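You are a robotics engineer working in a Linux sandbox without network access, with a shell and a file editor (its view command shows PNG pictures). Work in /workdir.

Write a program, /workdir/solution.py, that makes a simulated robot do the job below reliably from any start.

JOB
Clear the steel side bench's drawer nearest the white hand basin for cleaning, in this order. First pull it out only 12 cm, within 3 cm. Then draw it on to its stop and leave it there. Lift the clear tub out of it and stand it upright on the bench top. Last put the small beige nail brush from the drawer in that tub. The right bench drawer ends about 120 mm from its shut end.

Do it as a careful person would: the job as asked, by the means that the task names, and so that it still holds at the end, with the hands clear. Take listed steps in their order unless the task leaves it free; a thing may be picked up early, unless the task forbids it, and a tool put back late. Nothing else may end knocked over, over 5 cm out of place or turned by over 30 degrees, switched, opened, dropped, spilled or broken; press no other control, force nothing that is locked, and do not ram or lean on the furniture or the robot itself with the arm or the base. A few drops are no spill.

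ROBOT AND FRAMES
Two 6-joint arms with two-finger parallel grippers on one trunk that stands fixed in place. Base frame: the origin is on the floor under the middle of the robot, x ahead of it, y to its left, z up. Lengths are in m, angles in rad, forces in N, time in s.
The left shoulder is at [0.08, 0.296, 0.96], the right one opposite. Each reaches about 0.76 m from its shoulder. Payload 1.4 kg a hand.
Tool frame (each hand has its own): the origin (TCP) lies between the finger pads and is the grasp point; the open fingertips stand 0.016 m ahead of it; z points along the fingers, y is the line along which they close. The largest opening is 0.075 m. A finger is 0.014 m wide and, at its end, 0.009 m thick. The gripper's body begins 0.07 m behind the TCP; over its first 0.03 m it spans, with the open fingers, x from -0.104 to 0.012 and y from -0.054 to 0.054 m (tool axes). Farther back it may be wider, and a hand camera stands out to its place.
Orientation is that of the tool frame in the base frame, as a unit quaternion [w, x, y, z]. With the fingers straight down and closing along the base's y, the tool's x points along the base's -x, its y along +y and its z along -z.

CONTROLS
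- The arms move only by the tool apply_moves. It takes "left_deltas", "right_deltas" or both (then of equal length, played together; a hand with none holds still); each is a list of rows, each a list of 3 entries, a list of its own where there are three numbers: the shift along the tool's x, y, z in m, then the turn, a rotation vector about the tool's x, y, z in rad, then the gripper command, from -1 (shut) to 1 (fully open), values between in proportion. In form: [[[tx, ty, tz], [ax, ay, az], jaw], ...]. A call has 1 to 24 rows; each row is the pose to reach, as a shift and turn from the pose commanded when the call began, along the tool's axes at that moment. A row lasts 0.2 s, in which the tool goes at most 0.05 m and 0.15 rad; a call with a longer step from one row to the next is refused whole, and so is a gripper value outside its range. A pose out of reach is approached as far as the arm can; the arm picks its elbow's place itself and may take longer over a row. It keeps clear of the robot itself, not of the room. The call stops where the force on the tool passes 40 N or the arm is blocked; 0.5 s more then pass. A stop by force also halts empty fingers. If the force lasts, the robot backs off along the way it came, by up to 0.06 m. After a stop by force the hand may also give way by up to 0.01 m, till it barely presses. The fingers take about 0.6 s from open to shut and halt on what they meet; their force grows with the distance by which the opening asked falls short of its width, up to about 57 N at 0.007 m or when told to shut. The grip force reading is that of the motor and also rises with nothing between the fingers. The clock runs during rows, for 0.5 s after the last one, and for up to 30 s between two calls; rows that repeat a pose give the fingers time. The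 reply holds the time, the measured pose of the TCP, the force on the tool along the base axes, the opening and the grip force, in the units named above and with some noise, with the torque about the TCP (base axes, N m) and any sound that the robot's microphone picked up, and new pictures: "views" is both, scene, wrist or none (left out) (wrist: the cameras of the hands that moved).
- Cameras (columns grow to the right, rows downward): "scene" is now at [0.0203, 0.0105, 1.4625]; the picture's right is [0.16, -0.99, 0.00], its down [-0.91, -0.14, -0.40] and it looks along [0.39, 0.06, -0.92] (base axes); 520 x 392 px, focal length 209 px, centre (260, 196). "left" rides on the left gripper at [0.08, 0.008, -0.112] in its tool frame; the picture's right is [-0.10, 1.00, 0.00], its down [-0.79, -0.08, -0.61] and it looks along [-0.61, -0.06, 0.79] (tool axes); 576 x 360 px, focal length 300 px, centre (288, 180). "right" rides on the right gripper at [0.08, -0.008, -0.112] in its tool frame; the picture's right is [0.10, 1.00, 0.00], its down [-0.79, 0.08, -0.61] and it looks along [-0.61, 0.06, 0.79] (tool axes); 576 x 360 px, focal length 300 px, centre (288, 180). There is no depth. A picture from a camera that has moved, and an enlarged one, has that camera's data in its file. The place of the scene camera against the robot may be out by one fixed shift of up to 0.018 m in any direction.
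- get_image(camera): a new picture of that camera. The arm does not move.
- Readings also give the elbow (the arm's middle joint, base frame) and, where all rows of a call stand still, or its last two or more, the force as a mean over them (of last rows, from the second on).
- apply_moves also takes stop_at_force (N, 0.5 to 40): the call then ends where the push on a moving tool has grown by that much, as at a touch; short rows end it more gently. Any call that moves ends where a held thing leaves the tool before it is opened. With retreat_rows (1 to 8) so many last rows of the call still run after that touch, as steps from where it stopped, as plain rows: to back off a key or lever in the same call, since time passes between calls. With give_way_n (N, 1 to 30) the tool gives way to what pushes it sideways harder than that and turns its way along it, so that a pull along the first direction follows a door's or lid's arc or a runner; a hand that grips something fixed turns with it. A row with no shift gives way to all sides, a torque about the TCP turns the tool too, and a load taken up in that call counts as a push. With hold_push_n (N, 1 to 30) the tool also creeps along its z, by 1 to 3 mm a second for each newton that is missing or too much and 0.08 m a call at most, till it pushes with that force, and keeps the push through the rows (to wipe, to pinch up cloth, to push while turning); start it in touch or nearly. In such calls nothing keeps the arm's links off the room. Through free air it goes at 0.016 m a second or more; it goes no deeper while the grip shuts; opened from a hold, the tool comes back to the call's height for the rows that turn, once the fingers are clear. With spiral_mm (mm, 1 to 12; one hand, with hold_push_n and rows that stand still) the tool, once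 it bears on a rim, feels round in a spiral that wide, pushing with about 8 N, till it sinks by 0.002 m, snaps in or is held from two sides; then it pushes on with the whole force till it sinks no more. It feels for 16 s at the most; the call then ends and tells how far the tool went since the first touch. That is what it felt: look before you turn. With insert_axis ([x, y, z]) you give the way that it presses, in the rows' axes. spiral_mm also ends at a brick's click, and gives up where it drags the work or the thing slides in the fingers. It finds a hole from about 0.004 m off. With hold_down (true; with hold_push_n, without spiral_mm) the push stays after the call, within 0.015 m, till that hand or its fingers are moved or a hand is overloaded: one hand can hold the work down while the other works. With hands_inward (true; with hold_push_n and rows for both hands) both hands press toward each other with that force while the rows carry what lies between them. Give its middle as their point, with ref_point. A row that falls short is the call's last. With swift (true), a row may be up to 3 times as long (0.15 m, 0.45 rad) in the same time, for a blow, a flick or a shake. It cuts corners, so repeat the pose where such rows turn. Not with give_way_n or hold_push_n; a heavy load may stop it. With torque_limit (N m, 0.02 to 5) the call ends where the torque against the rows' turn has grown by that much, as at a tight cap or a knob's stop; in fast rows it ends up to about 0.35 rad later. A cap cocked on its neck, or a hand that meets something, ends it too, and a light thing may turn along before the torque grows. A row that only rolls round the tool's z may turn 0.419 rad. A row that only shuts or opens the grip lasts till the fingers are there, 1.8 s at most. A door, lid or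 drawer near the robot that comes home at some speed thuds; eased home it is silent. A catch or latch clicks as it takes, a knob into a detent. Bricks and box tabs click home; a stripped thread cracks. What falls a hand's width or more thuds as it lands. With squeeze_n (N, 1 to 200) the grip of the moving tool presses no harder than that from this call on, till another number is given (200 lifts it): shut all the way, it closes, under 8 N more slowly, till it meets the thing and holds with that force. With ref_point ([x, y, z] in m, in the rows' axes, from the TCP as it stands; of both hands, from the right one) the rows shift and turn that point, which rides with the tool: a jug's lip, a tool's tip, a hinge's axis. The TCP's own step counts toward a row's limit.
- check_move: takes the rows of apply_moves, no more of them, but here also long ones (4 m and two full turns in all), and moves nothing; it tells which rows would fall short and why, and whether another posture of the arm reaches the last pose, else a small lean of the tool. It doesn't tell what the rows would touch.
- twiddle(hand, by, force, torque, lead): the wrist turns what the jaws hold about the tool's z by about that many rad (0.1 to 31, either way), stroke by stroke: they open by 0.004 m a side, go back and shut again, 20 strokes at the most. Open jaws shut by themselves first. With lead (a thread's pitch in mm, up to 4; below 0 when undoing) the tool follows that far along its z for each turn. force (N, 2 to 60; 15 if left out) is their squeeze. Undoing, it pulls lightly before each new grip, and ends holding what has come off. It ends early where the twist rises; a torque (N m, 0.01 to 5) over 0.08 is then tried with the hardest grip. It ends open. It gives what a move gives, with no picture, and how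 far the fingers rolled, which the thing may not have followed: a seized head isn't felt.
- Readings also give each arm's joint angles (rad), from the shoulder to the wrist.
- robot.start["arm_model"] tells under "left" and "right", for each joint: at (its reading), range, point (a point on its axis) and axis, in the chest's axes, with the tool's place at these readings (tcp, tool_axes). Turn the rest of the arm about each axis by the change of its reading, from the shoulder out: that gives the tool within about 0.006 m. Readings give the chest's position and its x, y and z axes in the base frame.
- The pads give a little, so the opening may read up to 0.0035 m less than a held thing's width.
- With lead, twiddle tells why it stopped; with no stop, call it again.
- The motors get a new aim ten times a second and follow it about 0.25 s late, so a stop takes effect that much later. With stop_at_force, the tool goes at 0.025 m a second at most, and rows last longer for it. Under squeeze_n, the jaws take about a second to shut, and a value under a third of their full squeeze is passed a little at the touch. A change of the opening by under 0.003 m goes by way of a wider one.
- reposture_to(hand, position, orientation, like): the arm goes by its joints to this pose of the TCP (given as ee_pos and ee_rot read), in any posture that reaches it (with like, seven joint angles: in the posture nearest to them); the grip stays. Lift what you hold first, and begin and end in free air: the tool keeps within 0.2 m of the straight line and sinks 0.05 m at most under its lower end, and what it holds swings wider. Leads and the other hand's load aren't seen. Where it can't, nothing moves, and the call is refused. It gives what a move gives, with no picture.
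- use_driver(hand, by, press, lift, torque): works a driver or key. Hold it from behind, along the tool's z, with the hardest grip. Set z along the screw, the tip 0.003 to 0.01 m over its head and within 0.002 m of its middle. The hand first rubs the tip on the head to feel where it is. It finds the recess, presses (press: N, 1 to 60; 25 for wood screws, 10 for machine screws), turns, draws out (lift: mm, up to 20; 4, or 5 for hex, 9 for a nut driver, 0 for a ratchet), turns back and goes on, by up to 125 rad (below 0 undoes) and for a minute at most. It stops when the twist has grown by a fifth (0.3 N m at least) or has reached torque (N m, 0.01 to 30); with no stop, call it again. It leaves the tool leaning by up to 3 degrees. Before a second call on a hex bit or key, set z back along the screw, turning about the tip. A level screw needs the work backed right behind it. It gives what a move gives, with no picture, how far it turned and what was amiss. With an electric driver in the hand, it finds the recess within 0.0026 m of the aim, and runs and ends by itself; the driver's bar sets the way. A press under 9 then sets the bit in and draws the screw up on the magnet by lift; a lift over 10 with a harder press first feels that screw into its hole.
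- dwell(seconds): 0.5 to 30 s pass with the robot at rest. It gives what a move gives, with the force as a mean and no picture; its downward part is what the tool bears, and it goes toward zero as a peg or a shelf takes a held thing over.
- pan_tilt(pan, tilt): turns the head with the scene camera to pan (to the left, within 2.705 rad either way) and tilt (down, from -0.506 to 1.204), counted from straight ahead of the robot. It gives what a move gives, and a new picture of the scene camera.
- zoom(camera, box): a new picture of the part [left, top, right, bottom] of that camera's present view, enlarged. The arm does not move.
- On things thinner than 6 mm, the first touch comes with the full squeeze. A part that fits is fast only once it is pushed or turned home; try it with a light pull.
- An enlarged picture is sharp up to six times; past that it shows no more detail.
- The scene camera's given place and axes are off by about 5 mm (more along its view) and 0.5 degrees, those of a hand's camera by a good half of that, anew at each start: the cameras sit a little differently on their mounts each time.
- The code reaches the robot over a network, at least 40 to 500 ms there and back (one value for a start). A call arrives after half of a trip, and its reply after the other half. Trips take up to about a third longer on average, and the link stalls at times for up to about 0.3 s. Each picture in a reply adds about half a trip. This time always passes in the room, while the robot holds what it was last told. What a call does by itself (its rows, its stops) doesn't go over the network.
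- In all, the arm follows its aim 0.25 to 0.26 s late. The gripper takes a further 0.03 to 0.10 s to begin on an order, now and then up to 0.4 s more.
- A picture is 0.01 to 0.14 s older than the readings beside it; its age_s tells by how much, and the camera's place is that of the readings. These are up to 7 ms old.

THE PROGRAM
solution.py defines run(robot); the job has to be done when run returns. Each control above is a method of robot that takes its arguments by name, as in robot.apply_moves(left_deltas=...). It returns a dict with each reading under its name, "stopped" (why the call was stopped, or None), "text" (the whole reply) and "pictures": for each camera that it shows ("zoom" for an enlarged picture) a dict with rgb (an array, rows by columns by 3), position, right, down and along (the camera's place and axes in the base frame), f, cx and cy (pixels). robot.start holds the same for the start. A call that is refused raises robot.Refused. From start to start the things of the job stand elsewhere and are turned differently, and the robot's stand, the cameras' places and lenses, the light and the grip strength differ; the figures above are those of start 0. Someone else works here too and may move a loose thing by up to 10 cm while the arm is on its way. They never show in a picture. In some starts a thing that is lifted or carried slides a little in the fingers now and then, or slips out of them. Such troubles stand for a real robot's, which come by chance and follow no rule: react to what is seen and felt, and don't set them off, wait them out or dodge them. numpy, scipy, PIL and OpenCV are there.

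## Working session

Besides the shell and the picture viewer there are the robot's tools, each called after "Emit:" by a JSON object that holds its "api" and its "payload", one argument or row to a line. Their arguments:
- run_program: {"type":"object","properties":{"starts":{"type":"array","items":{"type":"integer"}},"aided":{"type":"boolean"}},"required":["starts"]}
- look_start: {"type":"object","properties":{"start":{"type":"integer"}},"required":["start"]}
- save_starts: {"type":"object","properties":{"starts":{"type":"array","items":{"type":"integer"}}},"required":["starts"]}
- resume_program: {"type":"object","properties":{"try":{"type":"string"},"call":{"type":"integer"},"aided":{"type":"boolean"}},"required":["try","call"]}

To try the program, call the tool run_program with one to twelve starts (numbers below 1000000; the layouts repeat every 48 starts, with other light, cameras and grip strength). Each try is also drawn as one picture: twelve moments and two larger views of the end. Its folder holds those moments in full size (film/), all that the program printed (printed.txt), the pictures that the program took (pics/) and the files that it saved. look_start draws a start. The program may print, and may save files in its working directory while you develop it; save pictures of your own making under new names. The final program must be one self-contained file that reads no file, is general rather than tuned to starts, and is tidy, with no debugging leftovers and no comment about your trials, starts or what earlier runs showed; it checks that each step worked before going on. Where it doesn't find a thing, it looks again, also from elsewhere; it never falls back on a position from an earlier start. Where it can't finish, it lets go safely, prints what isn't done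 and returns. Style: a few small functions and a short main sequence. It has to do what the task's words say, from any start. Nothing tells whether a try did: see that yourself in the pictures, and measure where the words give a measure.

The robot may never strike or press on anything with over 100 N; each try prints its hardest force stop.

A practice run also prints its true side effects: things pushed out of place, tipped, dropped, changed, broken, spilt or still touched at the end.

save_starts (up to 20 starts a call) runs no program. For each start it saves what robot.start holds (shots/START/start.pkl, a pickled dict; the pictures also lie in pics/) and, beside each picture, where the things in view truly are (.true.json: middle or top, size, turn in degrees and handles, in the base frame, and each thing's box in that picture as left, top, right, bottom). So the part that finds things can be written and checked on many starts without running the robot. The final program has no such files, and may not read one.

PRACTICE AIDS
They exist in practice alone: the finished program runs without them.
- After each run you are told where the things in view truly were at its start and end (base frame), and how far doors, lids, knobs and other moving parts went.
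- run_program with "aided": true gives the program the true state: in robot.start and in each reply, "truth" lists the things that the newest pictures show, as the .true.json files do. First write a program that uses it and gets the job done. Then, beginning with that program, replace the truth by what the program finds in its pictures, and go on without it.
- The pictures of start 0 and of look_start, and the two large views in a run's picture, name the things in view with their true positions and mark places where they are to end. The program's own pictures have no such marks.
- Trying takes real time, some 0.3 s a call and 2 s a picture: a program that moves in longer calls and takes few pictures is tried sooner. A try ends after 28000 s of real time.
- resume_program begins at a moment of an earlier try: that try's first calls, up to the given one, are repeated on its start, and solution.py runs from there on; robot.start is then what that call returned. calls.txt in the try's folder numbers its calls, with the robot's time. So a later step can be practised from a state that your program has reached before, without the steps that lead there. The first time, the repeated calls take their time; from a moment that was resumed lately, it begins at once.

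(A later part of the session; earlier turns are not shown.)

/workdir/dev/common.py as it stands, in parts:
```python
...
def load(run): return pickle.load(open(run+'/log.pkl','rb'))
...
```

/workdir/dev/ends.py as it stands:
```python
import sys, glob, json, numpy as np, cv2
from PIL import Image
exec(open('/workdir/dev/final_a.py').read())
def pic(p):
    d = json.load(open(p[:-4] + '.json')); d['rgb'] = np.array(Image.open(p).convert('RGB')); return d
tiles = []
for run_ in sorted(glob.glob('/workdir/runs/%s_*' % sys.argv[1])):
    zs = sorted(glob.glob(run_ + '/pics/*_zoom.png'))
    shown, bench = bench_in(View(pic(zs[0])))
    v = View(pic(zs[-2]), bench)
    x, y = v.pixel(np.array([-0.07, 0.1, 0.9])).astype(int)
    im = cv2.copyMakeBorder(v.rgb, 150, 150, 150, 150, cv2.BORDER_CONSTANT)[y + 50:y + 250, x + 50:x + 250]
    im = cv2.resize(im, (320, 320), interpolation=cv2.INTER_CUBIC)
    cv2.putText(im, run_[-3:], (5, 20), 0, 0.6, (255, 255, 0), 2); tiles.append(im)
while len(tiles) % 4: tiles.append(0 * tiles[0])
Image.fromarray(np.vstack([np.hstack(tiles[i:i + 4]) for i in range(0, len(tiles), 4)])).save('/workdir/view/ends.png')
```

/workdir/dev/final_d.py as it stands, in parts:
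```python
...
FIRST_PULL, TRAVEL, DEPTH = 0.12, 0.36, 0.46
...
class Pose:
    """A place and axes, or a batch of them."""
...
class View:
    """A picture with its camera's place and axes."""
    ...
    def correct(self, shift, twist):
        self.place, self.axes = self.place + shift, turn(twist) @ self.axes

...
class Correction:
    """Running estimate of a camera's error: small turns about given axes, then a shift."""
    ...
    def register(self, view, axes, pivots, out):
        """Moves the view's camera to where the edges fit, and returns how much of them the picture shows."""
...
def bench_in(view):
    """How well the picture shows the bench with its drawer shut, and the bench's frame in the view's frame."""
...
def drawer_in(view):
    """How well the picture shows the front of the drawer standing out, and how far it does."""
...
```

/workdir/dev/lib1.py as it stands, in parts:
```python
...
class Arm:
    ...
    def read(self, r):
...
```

```bash
cd /workdir; python3 dev/first.py 046; python3 dev/ends.py 046; cat > dev/pushins.py <<'EOF'
import sys, glob, json, numpy as np, cv2
from PIL import Image
exec(open('/workdir/dev/final_d.py').read())
def pic(p):
    d = json.load(open(p[:-4] + '.json')); d = d.get('camera', d)
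    d['rgb'] = np.array(Image.open(p).convert('RGB')); return d
for pat in sys.argv[1:]:
  for run_ in sorted(glob.glob('/workdir/runs/%s*' % pat)):
    zs = sorted(glob.glob(run_ + '/pics/*_zoom.png'))
    p0 = pic(zs[0]); shown, bench = bench_in(View(p0))
    c = Correction([0.6] * 3, 0.012, 0.03)
    v = View(p0, bench); c.register(v, np.eye(3), np.tile(v.place, (3, 1)), 0.0)
    bench = bench @ Pose(-c.error[3:] * [1, 1, 0]); c.error[3:5] = 0
    for i, z in enumerate(zs[1:4]):
        v = View(pic(z), bench); c.register(v, np.eye(3), np.tile(v.place, (3, 1)), 0.12 if i < 2 else TRAVEL)
    outs = []
    for z in zs[3:]:
        v = View(pic(z), bench); v.correct(c.error[3:], c.error[:3]); s, o = drawer_in(v)
        if s > 30: outs.append(round(1000 * o))
    if min(outs) < 360: print(run_[-8:], outs, flush=True)
EOF
python3 dev/pushins.py 042 043 044 046; echo; grep -h Trouble runs/04[2346]_*/printed.txt | sed -E 's/row [0-9]+//; s/left|right/X/g' | cut -c1-150 | sort | uniq -c; grep -l "held thing left" runs/04[2346]_*/printed.txt
```

```text
start232 first pull 120 mm (support 47)
start233 first pull 120 mm (support 46)
start234 first pull 122 mm (support 45)
start235 first pull 118 mm (support 44)
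start236 first pull 122 mm (support 52)
start237 first pull 122 mm (support 49)
start238 first pull 120 mm (support 42)
start239 first pull 122 mm (support 45)
start240 first pull 118 mm (support 48)
start241 first pull 120 mm (support 43)
start242 first pull 120 mm (support 46)
start243 first pull 120 mm (support 43)
start231 [362, 362, 362, 362, 362, 362, 362, 362, 362, 362, 362, 352, 352, 352, 362]

      5 Trouble while trying to put the brush in the tub: the X arm was stopped (stopped in  (X hand): the held thing X the tool; the commanded pose is now th
      1 Trouble while trying to put the brush in the tub: the fingers missed the brush
      1 Trouble while trying to put the brush in the tub: the tub was moved
      1 Trouble while trying to stand the tub on the bench top: the X arm was stopped (stopped in  (X hand): the force on the tool passed its limit at 44 N (t
      1 Trouble while trying to stand the tub on the bench top: the X arm was stopped (stopped in  (X hand): the held thing X the tool; the commanded pose is 
      2 Trouble while trying to stand the tub on the bench top: the tub was moved
runs/043_start214/printed.txt
runs/044_start222/printed.txt
runs/044_start224/printed.txt
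runs/044_start227/printed.txt
runs/044_start230/printed.txt
```

View /workdir/view/ends.png

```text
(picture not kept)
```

```bash
cd /workdir; md5sum solution.py dev/final_d.py; grep -nE "open\(|pickle|truth|import |print\(|#" solution.py | cut -c1-150
```

```text
4926e3ddc6ed1203712b9b8be2084747  solution.py
4926e3ddc6ed1203712b9b8be2084747  dev/final_d.py
7:from collections import namedtuple
8:from contextlib import suppress
10:import cv2
11:import numpy as np
12:from scipy.spatial.transform import Rotation
36:# ---------------------------------------------------------------- geometry
144:# ---------------------------------------------------------------- pictures and the bench's edges
362:# ---------------------------------------------------------------- kinematics
417:# ---------------------------------------------------------------- finding the things
560:# ---------------------------------------------------------------- what must not touch
621:# ---------------------------------------------------------------- the robot
842:# ---------------------------------------------------------------- choosing the grasps
1085:# ---------------------------------------------------------------- the job
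1089:THE_TILTED_TUB = Thing("the tilted tub", lambda view, floor: (0.0, None), 0.0)  # One picture is too little to place it.
1304:            print(f"Trouble while trying to {what}: {mishap}")
1320:        print("Done.")
1322:        print("Not done:", reason)
```

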